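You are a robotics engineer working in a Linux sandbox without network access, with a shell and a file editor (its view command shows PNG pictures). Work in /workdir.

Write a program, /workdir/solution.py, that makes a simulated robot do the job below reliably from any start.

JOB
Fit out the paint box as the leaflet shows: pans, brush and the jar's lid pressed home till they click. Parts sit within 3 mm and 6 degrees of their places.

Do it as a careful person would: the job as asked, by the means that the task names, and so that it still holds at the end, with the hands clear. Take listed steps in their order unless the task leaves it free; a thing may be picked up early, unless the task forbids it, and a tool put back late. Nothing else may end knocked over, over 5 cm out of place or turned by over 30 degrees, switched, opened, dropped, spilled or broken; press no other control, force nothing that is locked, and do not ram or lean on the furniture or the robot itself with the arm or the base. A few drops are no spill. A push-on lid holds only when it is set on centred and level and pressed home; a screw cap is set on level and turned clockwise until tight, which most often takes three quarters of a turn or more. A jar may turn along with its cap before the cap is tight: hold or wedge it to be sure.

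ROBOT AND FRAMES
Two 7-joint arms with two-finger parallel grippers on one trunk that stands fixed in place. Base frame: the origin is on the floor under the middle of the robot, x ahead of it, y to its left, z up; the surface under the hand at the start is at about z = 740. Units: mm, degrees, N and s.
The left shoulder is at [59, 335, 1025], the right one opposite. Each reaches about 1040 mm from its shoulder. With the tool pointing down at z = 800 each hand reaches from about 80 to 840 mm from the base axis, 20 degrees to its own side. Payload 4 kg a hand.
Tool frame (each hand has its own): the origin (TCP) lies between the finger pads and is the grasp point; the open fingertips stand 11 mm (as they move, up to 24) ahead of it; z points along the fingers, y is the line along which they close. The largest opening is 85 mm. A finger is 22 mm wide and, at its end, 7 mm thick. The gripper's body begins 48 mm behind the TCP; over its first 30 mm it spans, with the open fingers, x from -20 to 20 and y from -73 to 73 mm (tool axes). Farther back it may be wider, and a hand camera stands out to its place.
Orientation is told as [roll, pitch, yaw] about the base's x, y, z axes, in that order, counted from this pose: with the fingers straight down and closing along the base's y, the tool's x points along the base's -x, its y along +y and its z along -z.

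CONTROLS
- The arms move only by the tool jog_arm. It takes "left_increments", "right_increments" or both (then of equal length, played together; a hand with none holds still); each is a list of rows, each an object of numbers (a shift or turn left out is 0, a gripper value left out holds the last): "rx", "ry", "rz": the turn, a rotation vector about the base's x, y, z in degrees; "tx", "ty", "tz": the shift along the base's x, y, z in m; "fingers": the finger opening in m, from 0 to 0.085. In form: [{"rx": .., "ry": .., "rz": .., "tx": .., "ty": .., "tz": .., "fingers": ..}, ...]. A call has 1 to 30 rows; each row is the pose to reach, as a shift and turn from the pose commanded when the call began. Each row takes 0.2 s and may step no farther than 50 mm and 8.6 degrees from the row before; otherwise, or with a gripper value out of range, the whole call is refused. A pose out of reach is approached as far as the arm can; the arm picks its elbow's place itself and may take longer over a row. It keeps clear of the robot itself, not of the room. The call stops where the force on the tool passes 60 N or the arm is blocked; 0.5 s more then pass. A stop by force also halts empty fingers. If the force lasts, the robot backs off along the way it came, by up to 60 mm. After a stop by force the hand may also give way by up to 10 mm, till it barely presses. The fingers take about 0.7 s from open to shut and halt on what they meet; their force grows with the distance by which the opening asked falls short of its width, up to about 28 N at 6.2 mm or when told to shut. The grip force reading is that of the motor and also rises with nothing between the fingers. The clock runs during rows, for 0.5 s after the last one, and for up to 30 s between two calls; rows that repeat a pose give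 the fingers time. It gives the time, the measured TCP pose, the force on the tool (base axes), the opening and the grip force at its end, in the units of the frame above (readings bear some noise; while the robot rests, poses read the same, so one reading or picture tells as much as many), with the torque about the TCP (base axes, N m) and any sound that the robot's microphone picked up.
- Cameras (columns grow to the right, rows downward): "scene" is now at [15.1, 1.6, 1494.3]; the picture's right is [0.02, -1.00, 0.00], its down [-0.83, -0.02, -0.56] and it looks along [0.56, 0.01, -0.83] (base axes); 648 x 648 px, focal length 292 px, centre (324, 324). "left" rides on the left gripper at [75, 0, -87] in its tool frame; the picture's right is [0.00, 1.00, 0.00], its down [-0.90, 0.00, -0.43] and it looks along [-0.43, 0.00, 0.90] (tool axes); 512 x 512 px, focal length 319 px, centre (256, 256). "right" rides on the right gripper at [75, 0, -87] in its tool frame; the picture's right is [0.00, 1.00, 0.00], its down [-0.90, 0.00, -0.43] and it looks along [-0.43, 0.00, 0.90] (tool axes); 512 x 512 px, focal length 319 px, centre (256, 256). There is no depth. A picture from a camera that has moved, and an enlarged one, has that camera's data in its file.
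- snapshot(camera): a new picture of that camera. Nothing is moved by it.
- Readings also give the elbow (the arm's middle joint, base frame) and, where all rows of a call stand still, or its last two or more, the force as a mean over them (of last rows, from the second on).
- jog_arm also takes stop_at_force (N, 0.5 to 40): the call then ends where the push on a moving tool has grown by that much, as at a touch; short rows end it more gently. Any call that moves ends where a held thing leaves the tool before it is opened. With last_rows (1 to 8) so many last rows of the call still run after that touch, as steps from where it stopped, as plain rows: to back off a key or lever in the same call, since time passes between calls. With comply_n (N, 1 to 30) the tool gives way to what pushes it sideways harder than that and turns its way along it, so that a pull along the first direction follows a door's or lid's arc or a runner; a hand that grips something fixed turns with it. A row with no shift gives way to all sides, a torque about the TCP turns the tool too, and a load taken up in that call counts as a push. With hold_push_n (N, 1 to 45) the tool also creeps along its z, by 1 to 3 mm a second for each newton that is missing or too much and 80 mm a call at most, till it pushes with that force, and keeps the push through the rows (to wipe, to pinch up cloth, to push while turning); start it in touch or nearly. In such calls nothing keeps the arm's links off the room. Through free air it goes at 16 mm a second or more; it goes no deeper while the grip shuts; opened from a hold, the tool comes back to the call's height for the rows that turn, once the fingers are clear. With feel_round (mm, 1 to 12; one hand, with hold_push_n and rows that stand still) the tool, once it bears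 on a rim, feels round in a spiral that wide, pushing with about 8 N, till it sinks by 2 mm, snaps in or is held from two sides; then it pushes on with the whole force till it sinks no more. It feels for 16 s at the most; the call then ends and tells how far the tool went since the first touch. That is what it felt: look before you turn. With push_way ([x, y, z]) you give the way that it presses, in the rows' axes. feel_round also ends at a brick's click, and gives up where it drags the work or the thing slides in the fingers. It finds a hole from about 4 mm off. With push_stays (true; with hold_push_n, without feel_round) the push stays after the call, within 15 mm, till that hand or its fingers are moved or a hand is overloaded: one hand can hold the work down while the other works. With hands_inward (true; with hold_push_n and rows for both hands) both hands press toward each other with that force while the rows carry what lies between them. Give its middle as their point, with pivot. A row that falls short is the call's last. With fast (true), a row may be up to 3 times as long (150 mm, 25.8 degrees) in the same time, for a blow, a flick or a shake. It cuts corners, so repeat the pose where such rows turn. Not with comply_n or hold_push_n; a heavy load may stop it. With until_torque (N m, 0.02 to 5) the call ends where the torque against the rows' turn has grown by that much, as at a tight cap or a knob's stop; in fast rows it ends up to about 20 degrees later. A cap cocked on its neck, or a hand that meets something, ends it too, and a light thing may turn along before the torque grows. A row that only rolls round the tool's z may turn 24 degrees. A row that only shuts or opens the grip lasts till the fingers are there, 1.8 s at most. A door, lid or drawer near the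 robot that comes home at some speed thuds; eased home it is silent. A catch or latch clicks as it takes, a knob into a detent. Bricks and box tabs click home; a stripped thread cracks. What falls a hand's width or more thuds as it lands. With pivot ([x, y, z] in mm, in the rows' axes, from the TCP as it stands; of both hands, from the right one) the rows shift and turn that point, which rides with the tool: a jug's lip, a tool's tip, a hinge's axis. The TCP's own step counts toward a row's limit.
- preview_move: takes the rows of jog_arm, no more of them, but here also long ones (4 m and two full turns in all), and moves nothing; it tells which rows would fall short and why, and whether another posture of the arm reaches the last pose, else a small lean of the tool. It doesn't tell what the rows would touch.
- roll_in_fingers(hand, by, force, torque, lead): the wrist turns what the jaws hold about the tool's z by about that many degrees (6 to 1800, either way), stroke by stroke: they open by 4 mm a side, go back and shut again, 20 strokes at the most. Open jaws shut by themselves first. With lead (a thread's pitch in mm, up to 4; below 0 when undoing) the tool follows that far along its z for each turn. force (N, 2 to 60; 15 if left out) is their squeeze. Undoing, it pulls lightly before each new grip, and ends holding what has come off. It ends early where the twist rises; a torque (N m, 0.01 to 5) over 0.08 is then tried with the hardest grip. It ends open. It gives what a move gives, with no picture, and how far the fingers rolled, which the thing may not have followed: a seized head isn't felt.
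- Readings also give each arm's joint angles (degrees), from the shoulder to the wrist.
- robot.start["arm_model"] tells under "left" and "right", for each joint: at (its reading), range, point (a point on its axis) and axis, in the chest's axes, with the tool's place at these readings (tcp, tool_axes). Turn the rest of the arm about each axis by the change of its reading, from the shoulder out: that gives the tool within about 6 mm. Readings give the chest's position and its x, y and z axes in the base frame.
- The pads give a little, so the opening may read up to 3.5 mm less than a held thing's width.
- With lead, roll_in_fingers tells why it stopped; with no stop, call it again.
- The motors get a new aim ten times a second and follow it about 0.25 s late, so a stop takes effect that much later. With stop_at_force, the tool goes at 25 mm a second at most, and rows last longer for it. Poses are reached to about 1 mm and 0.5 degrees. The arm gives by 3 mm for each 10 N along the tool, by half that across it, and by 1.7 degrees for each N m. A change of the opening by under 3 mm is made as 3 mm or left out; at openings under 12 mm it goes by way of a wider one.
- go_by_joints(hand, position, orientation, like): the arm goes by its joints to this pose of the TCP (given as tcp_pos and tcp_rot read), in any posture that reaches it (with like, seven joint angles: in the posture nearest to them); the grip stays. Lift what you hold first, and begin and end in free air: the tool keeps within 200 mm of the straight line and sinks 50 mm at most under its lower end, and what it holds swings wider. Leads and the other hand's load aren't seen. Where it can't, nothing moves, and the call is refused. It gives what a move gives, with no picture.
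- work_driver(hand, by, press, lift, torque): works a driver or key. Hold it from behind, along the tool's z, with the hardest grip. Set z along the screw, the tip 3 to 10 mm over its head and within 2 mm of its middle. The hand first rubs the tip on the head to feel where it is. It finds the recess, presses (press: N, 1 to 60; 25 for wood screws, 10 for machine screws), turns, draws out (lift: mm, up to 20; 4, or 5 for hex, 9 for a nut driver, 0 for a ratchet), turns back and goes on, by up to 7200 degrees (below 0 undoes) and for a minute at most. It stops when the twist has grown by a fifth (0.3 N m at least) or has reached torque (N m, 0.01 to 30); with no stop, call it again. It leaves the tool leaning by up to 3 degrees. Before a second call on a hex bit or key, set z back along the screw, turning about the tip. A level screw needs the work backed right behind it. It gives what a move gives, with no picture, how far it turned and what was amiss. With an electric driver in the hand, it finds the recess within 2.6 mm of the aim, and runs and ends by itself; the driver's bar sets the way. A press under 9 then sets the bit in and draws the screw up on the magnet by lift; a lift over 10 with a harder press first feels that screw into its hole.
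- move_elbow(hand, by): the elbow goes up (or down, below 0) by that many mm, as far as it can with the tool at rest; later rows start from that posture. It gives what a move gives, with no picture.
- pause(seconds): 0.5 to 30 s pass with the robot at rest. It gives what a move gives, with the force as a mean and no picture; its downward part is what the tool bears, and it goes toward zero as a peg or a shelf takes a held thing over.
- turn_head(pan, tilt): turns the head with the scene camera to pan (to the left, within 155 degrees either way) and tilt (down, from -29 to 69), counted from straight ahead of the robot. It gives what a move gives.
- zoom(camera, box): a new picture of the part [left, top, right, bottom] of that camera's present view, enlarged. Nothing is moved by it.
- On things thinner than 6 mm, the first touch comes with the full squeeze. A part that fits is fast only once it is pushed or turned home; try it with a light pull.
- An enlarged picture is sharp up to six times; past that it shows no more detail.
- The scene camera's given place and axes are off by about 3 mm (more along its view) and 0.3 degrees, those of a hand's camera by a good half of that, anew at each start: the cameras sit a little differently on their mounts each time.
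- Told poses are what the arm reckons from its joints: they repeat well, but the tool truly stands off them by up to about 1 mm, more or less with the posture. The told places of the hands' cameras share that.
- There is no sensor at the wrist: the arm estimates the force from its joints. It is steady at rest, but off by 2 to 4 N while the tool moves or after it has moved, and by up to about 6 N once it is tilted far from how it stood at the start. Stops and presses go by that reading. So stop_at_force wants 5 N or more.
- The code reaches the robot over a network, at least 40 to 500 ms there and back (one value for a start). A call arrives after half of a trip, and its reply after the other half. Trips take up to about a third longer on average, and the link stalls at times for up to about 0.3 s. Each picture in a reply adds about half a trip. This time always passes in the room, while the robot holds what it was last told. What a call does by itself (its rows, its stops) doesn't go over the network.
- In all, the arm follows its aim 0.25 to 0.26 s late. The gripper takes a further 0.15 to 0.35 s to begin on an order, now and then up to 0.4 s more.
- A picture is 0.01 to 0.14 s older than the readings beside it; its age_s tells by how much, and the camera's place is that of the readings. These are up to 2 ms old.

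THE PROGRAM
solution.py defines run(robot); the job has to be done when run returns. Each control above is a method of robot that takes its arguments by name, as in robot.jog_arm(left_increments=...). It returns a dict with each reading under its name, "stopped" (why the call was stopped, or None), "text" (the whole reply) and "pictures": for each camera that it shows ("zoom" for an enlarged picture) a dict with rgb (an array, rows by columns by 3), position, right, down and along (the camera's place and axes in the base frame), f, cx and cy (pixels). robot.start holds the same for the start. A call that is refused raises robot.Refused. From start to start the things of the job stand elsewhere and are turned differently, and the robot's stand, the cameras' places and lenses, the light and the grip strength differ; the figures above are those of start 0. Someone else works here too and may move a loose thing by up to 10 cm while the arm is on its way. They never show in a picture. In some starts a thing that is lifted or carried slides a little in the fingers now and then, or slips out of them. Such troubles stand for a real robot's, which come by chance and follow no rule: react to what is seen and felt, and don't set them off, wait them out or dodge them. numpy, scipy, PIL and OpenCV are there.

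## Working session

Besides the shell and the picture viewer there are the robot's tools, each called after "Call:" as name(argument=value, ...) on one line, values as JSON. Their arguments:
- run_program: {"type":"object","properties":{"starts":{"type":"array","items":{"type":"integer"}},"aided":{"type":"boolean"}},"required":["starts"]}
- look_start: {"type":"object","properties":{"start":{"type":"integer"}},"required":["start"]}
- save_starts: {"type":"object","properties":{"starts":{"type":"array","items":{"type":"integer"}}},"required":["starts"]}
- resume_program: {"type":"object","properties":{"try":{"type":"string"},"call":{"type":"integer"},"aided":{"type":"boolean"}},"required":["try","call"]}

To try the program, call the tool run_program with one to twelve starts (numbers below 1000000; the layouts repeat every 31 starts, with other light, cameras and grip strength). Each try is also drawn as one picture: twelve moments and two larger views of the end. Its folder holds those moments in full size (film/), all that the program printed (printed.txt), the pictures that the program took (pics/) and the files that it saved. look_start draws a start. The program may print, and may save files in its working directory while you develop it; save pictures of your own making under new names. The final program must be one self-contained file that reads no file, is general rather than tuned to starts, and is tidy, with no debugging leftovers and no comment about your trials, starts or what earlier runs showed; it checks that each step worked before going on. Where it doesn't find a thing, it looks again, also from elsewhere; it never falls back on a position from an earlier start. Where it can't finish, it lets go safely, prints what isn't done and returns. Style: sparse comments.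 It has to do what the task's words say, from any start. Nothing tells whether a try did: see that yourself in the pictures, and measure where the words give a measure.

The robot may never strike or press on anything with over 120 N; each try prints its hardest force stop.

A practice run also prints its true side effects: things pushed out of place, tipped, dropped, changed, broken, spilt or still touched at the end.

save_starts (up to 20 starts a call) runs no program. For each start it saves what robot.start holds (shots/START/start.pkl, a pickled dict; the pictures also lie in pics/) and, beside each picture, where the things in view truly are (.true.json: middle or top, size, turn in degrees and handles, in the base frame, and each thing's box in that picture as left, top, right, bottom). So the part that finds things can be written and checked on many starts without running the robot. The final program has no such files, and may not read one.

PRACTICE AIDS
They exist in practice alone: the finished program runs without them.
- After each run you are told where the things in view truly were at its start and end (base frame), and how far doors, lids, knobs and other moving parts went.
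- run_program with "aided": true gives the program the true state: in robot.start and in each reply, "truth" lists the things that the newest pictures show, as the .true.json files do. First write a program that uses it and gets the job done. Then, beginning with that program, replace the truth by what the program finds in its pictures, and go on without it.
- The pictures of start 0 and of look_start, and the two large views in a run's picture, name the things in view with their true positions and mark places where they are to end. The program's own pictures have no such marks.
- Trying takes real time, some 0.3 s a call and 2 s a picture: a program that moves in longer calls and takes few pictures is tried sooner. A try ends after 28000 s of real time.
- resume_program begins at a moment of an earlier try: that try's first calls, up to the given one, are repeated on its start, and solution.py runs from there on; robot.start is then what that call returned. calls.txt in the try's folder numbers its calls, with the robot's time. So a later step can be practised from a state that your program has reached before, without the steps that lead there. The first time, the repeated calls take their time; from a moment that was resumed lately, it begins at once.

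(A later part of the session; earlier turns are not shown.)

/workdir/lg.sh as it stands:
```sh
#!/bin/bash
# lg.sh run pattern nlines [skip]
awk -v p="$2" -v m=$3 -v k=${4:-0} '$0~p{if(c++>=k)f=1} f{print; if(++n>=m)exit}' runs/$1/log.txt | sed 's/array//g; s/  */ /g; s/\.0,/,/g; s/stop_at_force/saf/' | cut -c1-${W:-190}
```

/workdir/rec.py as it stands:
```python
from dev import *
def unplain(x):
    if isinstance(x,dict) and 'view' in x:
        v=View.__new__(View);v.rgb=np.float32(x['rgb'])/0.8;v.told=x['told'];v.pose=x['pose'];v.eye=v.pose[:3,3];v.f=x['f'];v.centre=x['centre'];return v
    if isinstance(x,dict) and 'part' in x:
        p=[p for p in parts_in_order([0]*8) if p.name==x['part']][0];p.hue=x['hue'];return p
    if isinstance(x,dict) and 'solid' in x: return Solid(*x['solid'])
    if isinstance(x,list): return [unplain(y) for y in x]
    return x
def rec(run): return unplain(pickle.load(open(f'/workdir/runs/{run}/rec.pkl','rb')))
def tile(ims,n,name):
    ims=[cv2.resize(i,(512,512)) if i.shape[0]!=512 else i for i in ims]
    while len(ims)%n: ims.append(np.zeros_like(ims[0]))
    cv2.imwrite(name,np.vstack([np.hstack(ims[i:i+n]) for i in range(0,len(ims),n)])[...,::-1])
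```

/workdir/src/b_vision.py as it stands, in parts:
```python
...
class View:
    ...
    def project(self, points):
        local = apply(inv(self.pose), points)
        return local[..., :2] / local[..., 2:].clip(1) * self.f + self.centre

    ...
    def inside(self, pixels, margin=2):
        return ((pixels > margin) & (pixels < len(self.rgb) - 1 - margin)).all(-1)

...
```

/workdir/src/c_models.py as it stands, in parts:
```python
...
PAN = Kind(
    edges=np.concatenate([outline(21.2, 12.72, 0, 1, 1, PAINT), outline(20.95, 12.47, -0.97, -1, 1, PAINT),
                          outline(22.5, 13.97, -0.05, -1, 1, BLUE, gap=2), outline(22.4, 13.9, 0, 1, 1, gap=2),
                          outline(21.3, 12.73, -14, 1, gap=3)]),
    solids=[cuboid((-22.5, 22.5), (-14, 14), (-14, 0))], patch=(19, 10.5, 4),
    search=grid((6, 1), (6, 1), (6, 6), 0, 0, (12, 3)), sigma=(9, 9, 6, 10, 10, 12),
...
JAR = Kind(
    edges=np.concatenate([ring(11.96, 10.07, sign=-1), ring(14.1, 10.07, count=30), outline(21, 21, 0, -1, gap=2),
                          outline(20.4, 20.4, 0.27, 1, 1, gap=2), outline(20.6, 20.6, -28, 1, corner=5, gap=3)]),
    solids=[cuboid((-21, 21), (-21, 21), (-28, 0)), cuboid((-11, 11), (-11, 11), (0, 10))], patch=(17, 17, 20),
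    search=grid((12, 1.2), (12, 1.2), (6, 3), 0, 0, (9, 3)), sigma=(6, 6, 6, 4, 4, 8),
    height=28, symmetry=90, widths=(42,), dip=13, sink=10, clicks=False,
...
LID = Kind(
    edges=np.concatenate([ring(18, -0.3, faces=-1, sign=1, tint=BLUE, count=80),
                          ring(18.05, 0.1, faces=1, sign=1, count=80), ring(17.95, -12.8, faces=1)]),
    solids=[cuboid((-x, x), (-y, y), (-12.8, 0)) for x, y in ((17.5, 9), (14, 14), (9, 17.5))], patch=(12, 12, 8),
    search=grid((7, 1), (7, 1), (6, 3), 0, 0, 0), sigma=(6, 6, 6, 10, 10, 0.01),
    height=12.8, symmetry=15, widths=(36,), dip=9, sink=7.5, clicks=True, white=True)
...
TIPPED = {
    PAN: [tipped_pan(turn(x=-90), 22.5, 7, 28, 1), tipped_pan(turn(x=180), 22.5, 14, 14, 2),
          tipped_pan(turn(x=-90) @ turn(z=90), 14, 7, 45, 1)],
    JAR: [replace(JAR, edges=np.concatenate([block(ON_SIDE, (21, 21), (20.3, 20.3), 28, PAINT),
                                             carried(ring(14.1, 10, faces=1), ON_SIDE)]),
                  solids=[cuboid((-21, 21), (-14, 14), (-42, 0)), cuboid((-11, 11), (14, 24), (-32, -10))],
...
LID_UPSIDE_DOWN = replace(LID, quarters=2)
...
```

```bash
cd /workdir; W=165 ./lg.sh 024_start2 "^take" 75 | grep -v "snapshot\|zoom\|survey" | cut -c1-165
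```

```text
take ['pan 1', '']
 #24 t86 l n1 [653.6, 162.8, 810.4] [0.1, -0.1, 178.1] F [0.1, 2.4, 1.4] op 61.1 
 #25 t88 l n9 {'saf': 10} [655, 163.7, 774.8] [-0.4, -0.1, 177.7] F [-1.3, 0.9, 1.6] op 61.1 
 #26 t90 l n1 [655.1, 163.5, 775.2] [-0.4, -0.1, 177.7] F [-2, 1.3, 3.8] op 44.8 
set_down ['left', '']
 #27 t93 l n9 [515.1, -0.2, 803.7] [-0.1, 0.1, 135.1] F [-0.6, 0.7, 1.4] op 44.8 
 fit_held pan 1 slip [-0.17 1.16 -1.23 0.66 -1. 0.31] q0.76 truth [514, 0, 781.0] y135.0 t0 err [-0.67 -0.39 -0.93] 0.6s
 #29 t94 l n1 [515.6, -0.3, 782.0] [-0.3, 0.8, 135.1] F [-1.3, 0.8, 1.5] op 44.8 
 #30 t97 l n10 {'saf': 6} [516.2, -0.2, 775.6] [-0.7, 1.1, 134.6] F [-1.7, 0.3, 2.7] op 44.8 the force on the tool ch 
 #31 t98 l n1 [516.2, -0.2, 775.6] [-0.7, 1.1, 134.6] F [-1.3, 0, 2.1] op 54.7 
 #32 t99 l n3 [515, -0.3, 820.6] [-0.7, 1.1, 134.6] F [-0.2, 0.6, 0.9] op 54.7 
 plan right lean 0 tcp [ 0.01 -11.45 11.38] w45 op61 yaw -45 spot None 0.0s
 #33 t103 l n16 [419.6, 500.4, 950.1] [0, 0.1, 90.0] F [0.4, 0.4, 1.2] op 84.8 
 #34 t108 r n15 [545.9, -32.5, 803.5] [0.2, 44.8, -45.0] F [1.7, 1.4, -3.4] op 61.1 
take ['pan 1', '']
 #35 t110 r n1 [539.3, -24.5, 793.1] [-0.4, 45.2, -45.4] F [1.2, 1.5, -2.2] op 61.1 
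 #36 t112 r n9 {'saf': 10} [523.3, -9, 770.7] [0, 44.9, -45.1] F [0.9, 0.5, -2.2] op 61.1 
 #37 t113 r n1 [522.1, -8.1, 770.9] [0.1, 44.8, -45.0] F [0.7, 0.6, -2.1] op 61.1 
 #38 t115 r n1 [522.7, -8.4, 771.5] [0.1, 44.8, -45.0] F [0.5, 0.7, 0.2] op 44.8 
stand_up ['right', 'pan 1']
 #39 t119 r n19 [502.5, 12.3, 777.4] [0.1, -44.6, -45.1] F [-1.7, 1.8, -0.1] op 44.8 
 #40 t122 r n11 {'saf': 5} [502, 12.8, 771.1] [-0.2, -45, -44.9] F [-2.4, 2.2, 0.4] op 44.8 the force on the tool ch 
 #41 t123 r n1 [501.9, 12.9, 771.1] [-0.2, -45, -44.9] F [-2.6, 2.3, -0.3] op 54.7 
 #42 t127 r n15 [528.2, -13.6, 771.1] [0.4, 45.1, -44.8] F [1.5, 0.3, -1.7] op 54.7 
 #43 t128 r n1 [528, -13.6, 770.9] [0.3, 45.1, -44.9] F [1.7, 0.4, -1.7] op 44.8 
 #44 t133 r n19 [506.9, 7.6, 784.1] [-0.1, -45.2, -44.9] F [-1.9, 1.5, 0.0] op 44.8 
 #45 t136 r n15 {'saf': 5} [506.5, 7.2, 771.7] [-0.1, -45, -44.9] F [-2.9, 2.1, -0.4] op 44.8 the force on the tool ch 
 #46 t137 r n1 [506.5, 7.2, 771.7] [-0.1, -45, -44.9] F [-3, 2.1, -1.0] op 54.7 
 #47 t139 r n3 [483.8, 30.3, 803.9] [0.2, -44.9, -45.4] F [-2.7, 2.4, -0.5] op 54.7 
 #48 t143 r n16 [419.7, -500.2, 949.6] [0.2, 0.2, -89.9] F [0.6, 0.7, 0.1] op 84.8 
 #49 t147 l n16 [515.8, -0.4, 819.0] [0, -0.4, 134.9] F [0.4, 2.5, 0.4] op 60.8 
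take ['pan 1', '']
 #50 t148 l n1 [514.3, -0.9, 809.0] [0.1, 0.4, 134.8] F [-0.5, 1.3, -0.1] op 60.8 
 #51 t150 l n9 {'saf': 10} [514.4, -0.5, 773.9] [-0.1, 0.2, 135.2] F [-0.8, 1.3, 2.1] op 60.8 
 #52 t152 l n1 [514.6, -0.3, 774.4] [-0.1, 0.2, 135.2] F [-0.7, 1.2, 1.9] op 44.8 
 #53 t155 l n10 [499.1, -100.2, 797.4] [0, 0.1, 175.8] F [-1.5, 1.5, 0.1] op 44.8 
 #54 t156 l n1 [499.3, -99.2, 777.8] [0, 0.1, 176.3] F [-1.7, 1.3, 0.2] op 44.8 
DROP pan 1 over board [499.33 -99.85 762. 0. 0. 86.05]
 #55 t157 l n1 [499.2, -99.2, 777.7] [0, 0.1, 176.3] F [-1.4, 1.1, 0.5] op 58.9 
 #56 t159 l n3 [498.6, -99.2, 822.5] [0, 0.1, 176.3] F [-0.1, 0.1, 0.3] op 58.9 
approach ['pan 1']
 #57 t160 l n3 [488.2, -92.8, 892.4] [0, 0.1, 176.3] F [-0.8, 0.9, 0.5] op 58.9 
 find_part !! pan 1 isn't seen
 find_part !! pan 1 isn't seen
 find_part pan 1 T14 [499.07 -99.34 759.87 0.11 0.57 86.59] s0.42 0.4s
 plan left lean 0.0 tcp [ 0. 0. 17.07] w28 op44 yaw 87 spot [514.65 -0.28 45.13] 0.5s
 #59 t165 l n13 [499.8, -99.8, 821.7] [0.3, 0.3, 86.4] F [0.3, 1.1, 1.1] op 44.0 
 fit_closely pan 1 T14 [ 499.24 -100.31 762.78 -1.53 1.44 86.45] q0.89 truth [500, -98, 753.0] y-4.0 t180 err [-0.76 -2.54 2.78] 0.2s
 tell_way_up pan 1 T14 86 0.0s
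 plan left lean 0.0 tcp [ 0. 0. 17.07] w28 op44 yaw 86 spot [514.65 -0.28 45.13] 0.5s
take ['pan 1', '']
 #61 t167 l n1 [499, -98.9, 815.8] [0.2, 1.8, 86.5] F [-0.2, 0.4, 0.8] op 44.0 
 #62 t169 l n9 {'saf': 10} [499.6, -99.5, 778.5] [-0.3, 1.7, 86.5] F [-0.6, 1.1, 1.5] op 44.0 
 #63 t170 l n1 [499.9, -99.7, 780.8] [-0.4, 2.3, 86.5] F [-0.5, 1.7, 0.5] op 44.0 
 #64 t172 l n1 [499.6, -99.5, 780.4] [-0.3, 2.2, 86.5] F [-0.8, 1.5, 0.7] op 28.0 
set_down ['left', '']
 #65 t174 l n9 [515.4, -0.5, 805.7] [0.3, 0.4, 45.3] F [-0.7, -0.7, 1.1] op 28.0 
 fit_held pan 1 slip [ 1.25 0.45 -3.46 -0.84 -0.85 -0.75] q0.63 truth [516, 1, 778.0] y-45.0 t178 err [ 0.15 -0.41 -0.4 ] 0.9s
 #67 t176 l n1 [513.8, -1.2, 787.3] [1, 0.9, 45.9] F [-1.1, 2.2, 2.2] op 28.0 
 #68 t179 l n11 {'saf': 6} [513.8, -1.5, 780.8] [0.9, 1, 45.8] F [0.2, 0.4, 0.9] op 28.0 the force on the tool ch 
 #69 t180 l n1 [513.8, -1.6, 780.8] [0.9, 1, 45.8] F [0.3, 0.7, 0.9] op 38.1 
 #70 t181 l n3 [514.2, -0.7, 826.1] [0.6, 1, 45.7] F [-1, 1.3, 0.6] op 38.1 
approach ['pan 1']
 #71 t185 l n15 [420.2, 499.9, 950.0] [-0.1, 0.2, 89.8] F [0.8, -0.1, 0.8] op 85.1 
 #72 t190 r n15 [514.6, -1.6, 890.4] [0.2, 0, -89.9] F [-0.2, 1.2, -1.0] op 84.8 
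 find_part !! pan 1 isn't seen
 find_part !! pan 1 isn't seen
 find_part pan 1 T14 [514.26 -0.24 759.55 -0.43 -0.04 45.66] s0.29 0.5s
 plan right lean 0 tcp [ -0.03 -11.5 11.34] w45.0 op61.0 yaw -44 spot None 0.1s
 #74 t195 r n13 [545.2, -29.6, 802.9] [-0.1, 44.9, -44.2] F [2.3, 0.4, -2.0] op 60.8 
```

```bash
cd /workdir; export OMP_NUM_THREADS=1; cat >> rec.py <<'E'
_unplain=unplain
def unplain(x):
    y=_unplain(x)
    if isinstance(x,dict) and x.get('tipped'):
        y.tipped=LID_UPSIDE_DOWN if y.upright is LID else next((k for k in TIPPED[y.upright] if k.height==x['height']),None)
    return y
E
for r in 024_start2 024_start14; do echo == $r; grep -h "DROP\|TIP F\|GAVE\|fit_closely.* T[0-9]\|stand_up\|  check" runs/$r/log.txt | sed 's/  */ /g; s/\.0,/,/g; s/\[ /[/g; s/fit_closely//' | sed -E 's/([0-9]\.[0-9])[0-9]/\1/g; s/ [0-9.]+s$//' | cut -c1-135 | head -62; done
```

```text
== 024_start2
stand_up ['right', 'pan 1']
DROP pan 1 over board [499.3 -99.8 762. 0. 0. 86.0]
  pan 1 T14 [499.2 -100.3 762.7 -1.5 1.4 86.4] q0.8 truth [500, -98, 753.0] y-4.0 t180 err [-0.7 -2.5 2.7]
  pan 1 T14 [514.3 -0.5 760.8 2.2 -1.0 45.0] q0.7 truth [514, 0, 753.0] y-45.0 t180 err [0.3 -0.2 0.8]
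stand_up ['right', 'pan 1']
 check pan 1 [-0.0 0.7 -0.0 0.2 0.3 0.0] True
stand_up ['right', 'pan 2']
DROP pan 2 side board [512.8 200.8 775.6 -0.0 -0. 43.4]
  pan 2 T28 [512.1 201.5 773.2 -1.5 5.3 45.5] q0.6 truth [512, 201, 760.0] y-47.0 t90 err [-0.9 -0.2 -0.7 ]
  pan 2 T28 [538.7 184.3 824.0 18.4 14.9 44.1] q0.6 truth [512, 201, 760.0] y-47.0 t90 err [21.8 -14.0 51.2 ]
  pan 2 T28 [525.7 172.2 823.8 24.1 0.2 40.7] q0.6 truth [512, 201, 760.0] y-47.0 t90 err [11.7 -23.5 51.0]
  pan 2 T28 [525.7 172.2 823.9 24.1 0.2 40.7] q0.6 truth [512, 201, 760.0] y-47.0 t90 err [11.7 -23.5 51.1]
  pan 2 T28 [538.7 184.2 824.1 18.4 14.9 44.1] q0.6 truth [512, 201, 760.0] y-47.0 t90 err [21.8 -14.0 51.2]
  pan 2 T14 [510.5 207.9 749.9 25.3 6.1 41.2] q0.5 truth [512, 201, 760.0] y-47.0 t90 err [-3.1 9.4 -16.3]
  pan 2 T14 [517.9 193.0 783.4 -8.6 -6.7 41.0] q0.3 truth [512, 201, 760.0] y-47.0 t90 err [7.0 -8.6 16.5]
  pan 2 T14 [513.4 207.0 755.7 18.2 29.3 44.9] q0.5 truth [512, 201, 760.0] y-47.0 t90 err [-2.4 6.6 -10.0]
  pan 2 T14 None q0.0
  pan 2 T14 [499.4 200.5 802.3 -46.7 -15.9 154.7] q0.3 truth [512, 201, 760.0] y-47.0 t90 err [-8.5 0.2 36.6 ]
  pan 2 T14 [526.2 193.3 817.3 1.3 -8.5 39.4] q0.4 truth [512, 201, 760.0] y-47.0 t90 err [15.1 -7.2 50.4]
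  pan 2 T45 [533.2 177.6 827.0 6.0 7.9 44.9] q0.5 truth [512, 201, 760.0] y-47.0 t90 err [17.6 -22.3 44.8]
  pan 2 T45 [540.1 171.3 811.5 20.4 9.4 43.0] q0.5 truth [512, 201, 760.0] y-47.0 t90 err [22.0 -23.8 30.6]
  pan 2 T45 [532.8 178.1 825.1 18.5 14.8 44.0] q0.7 truth [512, 201, 760.0] y-47.0 t90 err [13.1 -18.5 44.5 ]
  pan 2 T45 [541.8 157.7 876.9 17.8 16.4 44.1] q0.8 truth [512, 201, 760.0] y-47.0 t90 err [21.6 -39.4 96.3]
  pan 2 T45 None q0.0
  pan 2 T28 [536.6 183. 810.5 -13.4 -2.9 45.2] q0.8 truth [512, 201, 760.0] y-47.0 t90 err [26.5 -20.6 36.9]
  pan 2 T28 [547.9 185.1 823.7 3.7 2.8 44.4] q0.3 truth [512, 201, 760.0] y-47.0 t90 err [35.0 -15.3 49.7]
  pan 2 T28 [511.9 201.0 773.7 0.6 -0.7 42.9] q0.8 truth [512, 201, 760.0] y-47.0 t90 err [0.0 0.2 -0.2]
  pan 2 T28 [538.1 183.7 824.6 18.6 14.3 44.0] q0.6 truth [512, 201, 760.0] y-47.0 t90 err [21.3 -14.4 51.7]
  pan 2 T28 [538.1 183.7 824.6 18.6 14.3 44.0] q0.6 truth [512, 201, 760.0] y-47.0 t90 err [21.3 -14.4 51.7]
  pan 2 T28 [521.0 195.3 790.8 6.4 8.4 45.3] q0.6 truth [512, 201, 760.0] y-47.0 t90 err [6.5 -5.0 17.0]
  pan 2 T28 [538.0 183.8 824.4 18.6 14.3 44.1 ] q0.6 truth [512, 201, 760.0] y-47.0 t90 err [21.3 -14.4 51.6 ]
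  pan 2 T28 [538.1 183.7 824.6 18.6 14.3 44.0] q0.6 truth [512, 201, 760.0] y-47.0 t90 err [21.3 -14.4 51.7]
  pan 2 T14 [504.7 203.8 748.4 23.5 11.1 42.9] q0.5 truth [512, 201, 760.0] y-47.0 t90 err [-9.4 4.8 -17.8]
  pan 2 T14 [514.6 197.5 775.3 27.4 6.3 41.7] q0.4 truth [512, 201, 760.0] y-47.0 t90 err [0.7 -0.8 9.1]
  pan 2 T14 [514.6 197.4 775.5 27.4 6.4 41.7] q0.4 truth [512, 201, 760.0] y-47.0 t90 err [0.8 -0.8 9.3]
  pan 2 T14 None q0.0
  pan 2 T14 [516.7 195.5 778.3 -7.3 -1.2 43.9] q0.4 truth [512, 201, 760.0] y-47.0 t90 err [5.1 -6.2 11.4 ]
  pan 2 T14 [512.2 198.3 814.2 28.4 -0.1 165.4] q0.2 truth [512, 201, 760.0] y-47.0 t90 err [-2.0 -2.4 47.6]
  pan 2 T14 None q0.0
  pan 2 T45 [543.9 151.9 872.5 12.9 -1.4 40.0] q0.5 truth [512, 201, 760.0] y-47.0 t90 err [30.7 -44.2 90.5]
  pan 2 T45 [531.7 177.0 825.7 24.2 -0.0 40.8] q0.7 truth [512, 201, 760.0] y-47.0 t90 err [16.5 -15.4 45.1]
  pan 2 T45 [532.3 175.9 827.7 34.0 -3.2 37.7] q0.7 truth [512, 201, 760.0] y-47.0 t90 err [17.3 -13.0 49.0]
  pan 2 T28 [537.9 184.5 823.4 18.2 14.6 44.2] q0.6 truth [512, 201, 760.0] y-47.0 t90 err [21.1 -13.8 50.5 ]
  pan 2 T28 [537.9 184.5 823.4 18.2 14.6 44.2] q0.6 truth [512, 201, 760.0] y-47.0 t90 err [21.1 -13.8 50.5]
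  pan 2 T28 [521.0 195.5 790.2 6.1 8.8 45.4] q0.6 truth [512, 201, 760.0] y-47.0 t90 err [6.5 -4.9 16.4]
  pan 2 T28 [525.1 172.6 823.1 23.9 0.0 40.8] q0.6 truth [512, 201, 760.0] y-47.0 t90 err [11.1 -23.1 50.3]
  pan 2 T28 [538.0 184.4 823.6 18.2 14.6 44.1] q0.5 truth [512, 201, 760.0] y-47.0 t90 err [21.2 -13.8 50.7 ]
  pan 2 T14 [504.6 203.5 748.0 23.2 11.8 43.1 ] q0.5 truth [512, 201, 760.0] y-47.0 t90 err [-9.5 4.5 -18.3 ]
  pan 2 T14 [510.4 207.9 749.6 24.9 5.7 41.1] q0.5 truth [512, 201, 760.0] y-47.0 t90 err [-3.1 9.3 -16.7]
  pan 2 T14 [516.7 195.6 777.8 -8.0 -1.0 44.2] q0.4 truth [512, 201, 760.0] y-47.0 t90 err [5.2 -6.1 10.9]
  pan 2 T14 [516.8 195.5 778.2 -8.2 -0.9 44.3] q0.4 truth [512, 201, 760.0] y-47.0 t90 err [5.3 -6.3 11.3]
  pan 2 T14 [508.1 198.7 806.2 15.5 -24.2 171.5] q0.2 truth [512, 201, 760.0] y-47.0 t90 err [-4.9 -0.2 39.6]
  pan 2 T14 [523.6 184.1 846.4 -4.1 -13.3 162.6] q0.3 truth [512, 201, 760.0] y-47.0 t90 err [12.1 -15.8 79.5]
  pan 2 T14 None q0.0
  pan 2 T45 [531.7 177.7 824.9 23.9 0.1 41.0] q0.7 truth [512, 201, 760.0] y-47.0 t90 err [16.5 -14.8 44.3]
  pan 2 T45 [532.1 178.4 824.6 18.2 14.6 44.0] q0.7 truth [512, 201, 760.0] y-47.0 t90 err [12.5 -18.3 43.8]
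  pan 2 T45 [535.9 174.7 799.0 20.1 9.1 43.0] q0.6 truth [512, 201, 760.0] y-47.0 t90 err [17.9 -20.5 18.1]
  pan 2 T45 [532.2 178.3 824.8 18.2 14.6 44.0] q0.7 truth [512, 201, 760.0] y-47.0 t90 err [12.6 -18.4 44.0]
  pan 2 T28 [553.6 178.8 823.4 9.9 13.0 48.3] q0.4 truth [512, 201, 760.0] y-47.0 t90 err [37.8 -21.3 49.9]
  pan 2 T28 [510.7 201.6 772.9 0.6 -0.3 42.6] q0.8 truth [512, 201, 760.0] y-47.0 t90 err [-1.2 0.8 -1.0]
  pan 2 T28 [537.7 184.1 823.5 18.4 14.4 44.1] q0.6 truth [512, 201, 760.0] y-47.0 t90 err [20.9 -14.2 50.6]
  pan 2 T28 [537.7 184.0 823.6 18.4 14.4 44.1] q0.6 truth [512, 201, 760.0] y-47.0 t90 err [21.0 -14.2 50.7 ]
== 024_start14
stand_up ['right', 'pan 1']
DROP pan 1 over board [581.1 172.4 762. 0. 0. -21.5]
  pan 1 T28 [577.5 139.1 824.9 6.9 -21.2 159.0] q0.7 truth [580, 173, 753.0] y68.0 t180 err [-3.0 -30.1 58.4]
  pan 1 T28 [572.9 115.5 840.1 20.9 -15.0 -9.3 ] q0.4 truth [580, 173, 753.0] y68.0 t180 err [-3.1 -52.8 74.5]
  pan 1 T14 [580.7 172. 759.7 0.2 -1.2 158.2] q0.6 truth [580, 173, 753.0] y68.0 t180 err [0.7 -0.8 -0.2]
  pan 1 T28 [560.7 164.8 809.8 -29.3 0.1 36.9 ] q0.4 truth [580, 173, 753.0] y68.0 t180 err [-17.1 -14.5 44.5]
  pan 1 T28 [565.3 196.1 779.9 -21.3 -4.5 28.1] q0.4 truth [580, 173, 753.0] y68.0 t180 err [-12.3 18.5 13.9]
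  pan 1 T28 [560.7 164.9 809.7 -29.3 0.0 36.8 ] q0.4 truth [580, 173, 753.0] y68.0 t180 err [-17.1 -14.4 44.4]
  pan 1 T28 [564.3 122.0 823.6 -9.7 12.8 -175.8 ] q0.4 truth [580, 173, 753.0] y68.0 t180 err [-17.2 -49. 56.8]
  pan 1 T28 [564.6 120.3 826.1 -9.6 13.6 -175.6] q0.4 truth [580, 173, 753.0] y68.0 t180 err [-16.9 -50.5 59.4]
  pan 1 T28 [589.1 199.5 809.5 -4.4 2.4 2.9] q0.5 truth [580, 173, 753.0] y68.0 t180 err [8.5 25.4 42.6]
  pan 1 T28 [568.6 150.2 822.8 15.2 -16.7 6.8] q0.4 truth [580, 173, 753.0] y68.0 t180 err [-7.6 -18.9 56.9]
  pan 1 T28 [562.3 90.1 844.5 -24.6 8.5 143.0] q0.4 truth [580, 173, 753.0] y68.0 t180 err [-13.8 -85.6 78.3]
  pan 1 T14 [580.8 172.3 759.3 0.2 -1.5 158.2] q0.6 truth [580, 173, 753.0] y68.0 t180 err [0.8 -0.5 -0.6]
  pan 1 T14 [580.7 172.0 759.6 0.2 -1.3 158.2] q0.6 truth [580, 173, 753.0] y68.0 t180 err [0.8 -0.8 -0.3]
  pan 1 T14 None q0.0
  pan 1 T14 [580.7 171.7 760.0 0.3 -1.0 158.2] q0.6 truth [580, 173, 753.0] y68.0 t180 err [0.6 -1.1 0.0]
  pan 1 T14 None q0.0
  pan 1 T14 [569.5 139.3 800.1 -0.0 -10.0 158.5] q0.5 truth [580, 173, 753.0] y68.0 t180 err [-10.2 -32.8 40.1]
  pan 1 T14 None q0.0
  pan 1 T14 None q0.0
  pan 1 T45 [562.6 91.1 868.5 2.5 15.4 156.7] q0.5 truth [580, 173, 753.0] y68.0 t180 err [-18.9 -85.9 93.4]
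  pan 1 T45 None q0.0
  pan 1 T45 [567.7 172.5 805.6 -24.3 -4.9 25.1] q0.3 truth [580, 173, 753.0] y68.0 t180 err [-8.4 -8.9 32.1]
  pan 1 T45 [590.2 149.6 834. 13.1 -9.9 -4.1] q0.5 truth [580, 173, 753.0] y68.0 t180 err [14.2 -18.3 59.4]
  pan 1 T45 [570.2 116.1 831.0 -1.2 11.8 155.6] q0.5 truth [580, 173, 753.0] y68.0 t180 err [-10.1 -60.1 55.7]
  pan 1 T45 [568.2 175.2 803.0 -26.3 -3.2 30.7] q0.4 truth [580, 173, 753.0] y68.0 t180 err [-7.9 -6.9 29.8]
  pan 1 T45 [564.1 141.2 830.5 9.3 -11.1 5.8] q0.4 truth [580, 173, 753.0] y68.0 t180 err [-11.7 -27.9 55.8 ]
  pan 1 T45 [570.0 113.1 827.2 0.2 4.3 157.7 ] q0.5 truth [580, 173, 753.0] y68.0 t180 err [-10.2 -61.0 51.7]
  pan 1 T14 [580.8 173.1 761.1 -0.9 2.4 -22.3] q0.7 truth [580, 173, 753.0] y68.0 t180 err [0.5 0.0 1.1]
stand_up ['left', 'pan 1']
 check pan 1 [0.0 0.6 -0.1 0.2 0.2 -0.1] True
stand_up ['right', 'pan 2']
DROP pan 2 side board [479.2 201.7 775.9 -0. 0. 35.5]
  pan 2 T28 [480.5 201.5 773.9 -1.0 5.3 37.9] q0.7 truth [480, 201, 760.0] y132.0 t90 err [-0.5 -0.0 -0.0]
  pan 2 T28 [480.5 201.6 773.7 -1.1 5.3 38.0] q0.7 truth [480, 201, 760.0] y132.0 t90 err [-0.6 -0. -0.2]
  pan 2 T28 [480.5 201.6 773.7 -1.1 5.3 38.0] q0.7 truth [480, 201, 760.0] y132.0 t90 err [-0.6 -0.0 -0.1]
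  pan 2 T28 [480.5 201.6 773.8 -1.1 5.3 38.0] q0.6 truth [480, 201, 760.0] y132.0 t90 err [-0.5 -0.0 -0.1]
  pan 2 T28 [480.5 201.5 773.9 -1.0 5.3 38.0] q0.6 truth [480, 201, 760.0] y132.0 t90 err [-0.5 -0.0 -0.0]
  pan 2 T28 [480.6 201.5 774.1 -1.0 5.3 37.9] q0.6 truth [480, 201, 760.0] y132.0 t90 err [-0.4 -0.1 0.1]
  pan 2 T14 [479.8 207.9 751.2 26.1 4.5 33.7 ] q0.5 truth [480, 201, 760.0] y132.0 t90 err [-1.5 9.7 -15.0]
  pan 2 T14 [474.3 204.1 751.0 24.5 10.5 35.8] q0.6 truth [480, 201, 760.0] y132.0 t90 err [-7.6 5.4 -15.2]
  pan 2 T14 [485.7 192.5 783.7 -8.3 -4.2 34.5] q0.4 truth [480, 201, 760.0] y132.0 t90 err [6.4 -9.2 16.8]
  pan 2 T14 [488.7 182.8 794.2 25.7 4.6 33.8] q0.4 truth [480, 201, 760.0] y132.0 t90 err [7.3 -15.4 27.9]
  pan 2 T45 [516.4 159.9 872.4 -39.2 -9.6 34.9] q0.7 truth [480, 201, 760.0] y132.0 t90 err [44.0 -53.2 95.1]
  pan 2 T45 [523.9 153.8 891.3 -51.6 -15.1 34.2] q0.7 truth [465, 150, 753.0] y-54.0 t0 err [69.1 -10.8 124.7]
  pan 2 T45 [517.3 156.5 913.6 -48.2 6.0 39.8] q0.3 truth [465, 150, 753.0] y-54.0 t0 err [56.3 -9.5 145.4]
  pan 2 T28 [552.1 111.4 866.3 -22.5 5.4 85.9] q0.8 truth [465, 150, 753.0] y-54.0 t0 err [89.6 -42.8 100.2]
  pan 2 T28 [543.6 122.3 898.6 -23. 5. 86.0] q0.8 truth [465, 150, 753.0] y-54.0 t0 err [81.3 -31.9 132.6]
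  pan 2 T28 [542.2 127.0 915.8 -0.7 -5.1 -88.7] q0.6 truth [465, 150, 753.0] y-54.0 t0 err [77.9 -23.8 148.8]
  pan 2 T28 [584.7 90.8 820.4 4.8 0.6 89.7] q0.8 truth [685, 77, 757.0] y-90.0 t0 err [-101.1 14.5 49.5]
  pan 2 T28 [586.9 97.6 856.9 5.5 -0.1 89.6] q0.9 truth [685, 77, 757.0] y-90.0 t0 err [-98.9 21.5 85.9]
  pan 2 T28 [613.0 87.6 902.8 0.9 19.5 -94.7] q0.6 truth [685, 77, 757.0] y-90.0 t0 err [-74.5 13.8 132.4]
  pan 2 T28 [631.0 69.4 871.8 18.3 15.2 88.4] q0.8 truth [685, 77, 757.0] y-90.0 t0 err [-59.0 -7.1 101.7]
  pan 2 T28 [623.9 70.9 853.9 24.7 22.5 87.2] q0.8 truth [685, 77, 757.0] y-90.0 t0 err [-68.1 -5.7 84.8]
  pan 2 T14 [465.2 213.8 732.6 -24.0 -1.3 39.1] q0.5 truth [480, 201, 760.0] y132.0 t90 err [-13.6 10.2 -33.7]
  pan 2 T28 [499.2 186.0 817.1 16.0 12.6 36.6] q0.7 truth [480, 201, 760.0] y132.0 t90 err [15.2 -12.2 44. ]
  pan 2 T28 [504.2 167.8 822.3 11.8 4.2 35.5] q0.4 truth [480, 201, 760.0] y132.0 t90 err [22.4 -30.8 48.6]
  pan 2 T28 [479.3 201.6 772.7 0.3 -0.5 34.9] q0.7 truth [480, 201, 760.0] y132.0 t90 err [-0.5 0.7 -1.2]
  pan 2 T28 [480.2 201.2 773.7 -0.8 4.5 37.8] q0.7 truth [480, 201, 760.0] y132.0 t90 err [-0.7 -0.2 -0.2]
  pan 2 T28 [512.1 -2.0 780.7 -9.8 -1.1 131.2] q0.6 truth [515, 1, 760.0] y-135.0 t90 err [-1. -3.6 6.8]
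  pan 2 T28 [512.1 -2.0 780.8 -9.8 -1.1 131.2] q0.6 truth [515, 1, 760.0] y-135.0 t90 err [-1.0 -3.6 6.9]
```

```bash
cd /workdir; export OMP_NUM_THREADS=1; cat > t12.py <<'E'
from rec import *
# collect distinct views of tipped parts with their truth
import pickle,sys
def collect(runs):
    out=[]
    for r in runs:
        seen=set()
        for n,name,a,res,truth in rec(r):
            if (n,a[1].name) in seen or not truth or name=='fit_held': continue
            nm={"jar":"water jar","lid":"jar lid"}.get(a[1].name,"paint pan")
            if a[1].upright not in (PAN,JAR,LID): continue
            T=[t for t in truth if t['name']==nm and t['tilt']>60 and a[0].inside(a[0].project(np.array(t['centre'],float)),30)]
            if T and a[0].eye[2]<1300:
                seen.add((n,a[1].name)); out.append((r,n,a[0],a[1],T,a[-1]))
    return out
if __name__=='__main__':
    D=collect(['024_start2','024_start14'])
    for i,(r,n,v,p,T,b) in enumerate(D): print(i,r[9:],n,p.name,round(v.f),[(t['centre'],t['yaw'],t['tilt']) for t in T])
E
python3 t12.py | cut -c1-150 | head -50
```

```text
Traceback (most recent call last):
  File "/workdir/t12.py", line 17, in <module>
    D=collect(['024_start2','024_start14'])
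  File "/workdir/t12.py", line 9, in collect
    if (n,a[1].name) in seen or not truth or name=='fit_held': continue
          ^^^^^^^^^
AttributeError: 'numpy.ndarray' object has no attribute 'name'
```

```bash
cd /workdir; export OMP_NUM_THREADS=1; sed -i "s/            if (n,a\[1\].name) in seen or/            if name=='fit_box' or (n,a[1].name) in seen or/" t12.py; python3 t12.py | cut -c1-150 | head -50
```

```text
0 2 58 pan 1 319 [([500.0, -98.0, 753.0], -4.0, 180)]
1 2 60 pan 1 1209 [([500.0, -98.0, 753.0], -4.0, 180)]
2 2 73 pan 1 319 [([514.0, 0.0, 753.0], -45.0, 180)]
3 2 75 pan 1 1088 [([514.0, 0.0, 753.0], -45.0, 180)]
4 2 142 pan 2 319 [([512.0, 201.0, 760.0], -47.0, 90)]
5 2 142 pan 6 319 [([512.0, 201.0, 760.0], -47.0, 90)]
6 2 144 pan 2 1046 [([512.0, 201.0, 760.0], -47.0, 90)]
7 2 146 pan 2 1395 [([512.0, 201.0, 760.0], -47.0, 90)]
8 2 148 pan 2 1046 [([512.0, 201.0, 760.0], -47.0, 90)]
9 2 150 pan 2 1053 [([512.0, 201.0, 760.0], -47.0, 90)]
10 2 152 pan 2 319 [([512.0, 201.0, 760.0], -47.0, 90)]
11 2 152 pan 6 319 [([512.0, 201.0, 760.0], -47.0, 90)]
12 2 154 pan 2 1046 [([512.0, 201.0, 760.0], -47.0, 90)]
13 2 156 pan 2 1060 [([512.0, 201.0, 760.0], -47.0, 90)]
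14 2 158 pan 2 1053 [([512.0, 201.0, 760.0], -47.0, 90)]
15 2 160 pan 2 1395 [([512.0, 201.0, 760.0], -47.0, 90)]
16 2 162 pan 2 319 [([512.0, 201.0, 760.0], -47.0, 90)]
17 2 162 pan 6 319 [([512.0, 201.0, 760.0], -47.0, 90)]
18 2 164 pan 2 1053 [([512.0, 201.0, 760.0], -47.0, 90)]
19 2 166 pan 2 1383 [([512.0, 201.0, 760.0], -47.0, 90)]
20 2 168 pan 2 1053 [([512.0, 201.0, 760.0], -47.0, 90)]
21 2 180 pan 2 319 [([514.0, 0.0, 760.0], -137.0, 90)]
22 2 183 pan 2 1046 [([514.0, 0.0, 760.0], -137.0, 90)]
23 2 185 pan 2 1026 [([514.0, 0.0, 760.0], -137.0, 90)]
24 2 232 pan 3 319 [([593.0, 251.0, 768.0], 116.0, 90)]
25 2 234 pan 3 1371 [([593.0, 251.0, 768.0], 116.0, 90)]
26 2 236 pan 3 1074 [([593.0, 251.0, 768.0], 116.0, 90)]
27 2 238 pan 3 1305 [([593.0, 251.0, 768.0], 116.0, 90)]
28 2 243 pan 3 319 [([593.0, 251.0, 768.0], 116.0, 90)]
29 2 245 pan 3 1327 [([593.0, 251.0, 768.0], 116.0, 90)]
30 14 58 pan 1 319 [([580.0, 173.0, 753.0], 68.0, 180)]
31 14 58 pan 5 319 [([580.0, 173.0, 753.0], 68.0, 180)]
32 14 60 pan 1 1060 [([580.0, 173.0, 753.0], 68.0, 180)]
33 14 62 pan 1 1053 [([580.0, 173.0, 753.0], 68.0, 180)]
34 14 64 pan 1 1088 [([580.0, 173.0, 753.0], 68.0, 180)]
35 14 131 pan 2 319 [([480.0, 201.0, 760.0], 132.0, 90)]
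36 14 131 pan 3 319 [([480.0, 201.0, 760.0], 132.0, 90)]
37 14 131 pan 5 319 [([480.0, 201.0, 760.0], 132.0, 90)]
38 14 133 pan 2 1053 [([480.0, 201.0, 760.0], 132.0, 90)]
39 14 141 pan 2 319 [([480.0, 201.0, 760.0], 132.0, 90)]
40 14 141 pan 3 319 [([480.0, 201.0, 760.0], 132.0, 90)]
41 14 141 pan 5 319 [([480.0, 201.0, 760.0], 132.0, 90)]
42 14 143 pan 2 1074 [([480.0, 201.0, 760.0], 132.0, 90)]
43 14 145 pan 2 1046 [([480.0, 201.0, 760.0], 132.0, 90)]
44 14 147 pan 2 1060 [([480.0, 201.0, 760.0], 132.0, 90)]
45 14 158 pan 2 319 [([515.0, 1.0, 760.0], -135.0, 90)]
46 14 160 pan 2 1053 [([515.0, 1.0, 760.0], -135.0, 90)]
47 14 162 pan 2 1133 [([515.0, 1.0, 760.0], -135.0, 90)]
48 14 164 pan 2 1125 [([515.0, 1.0, 760.0], -135.0, 90)]
49 14 170 pan 2 319 [([515.0, 1.0, 760.0], -135.0, 90)]
```

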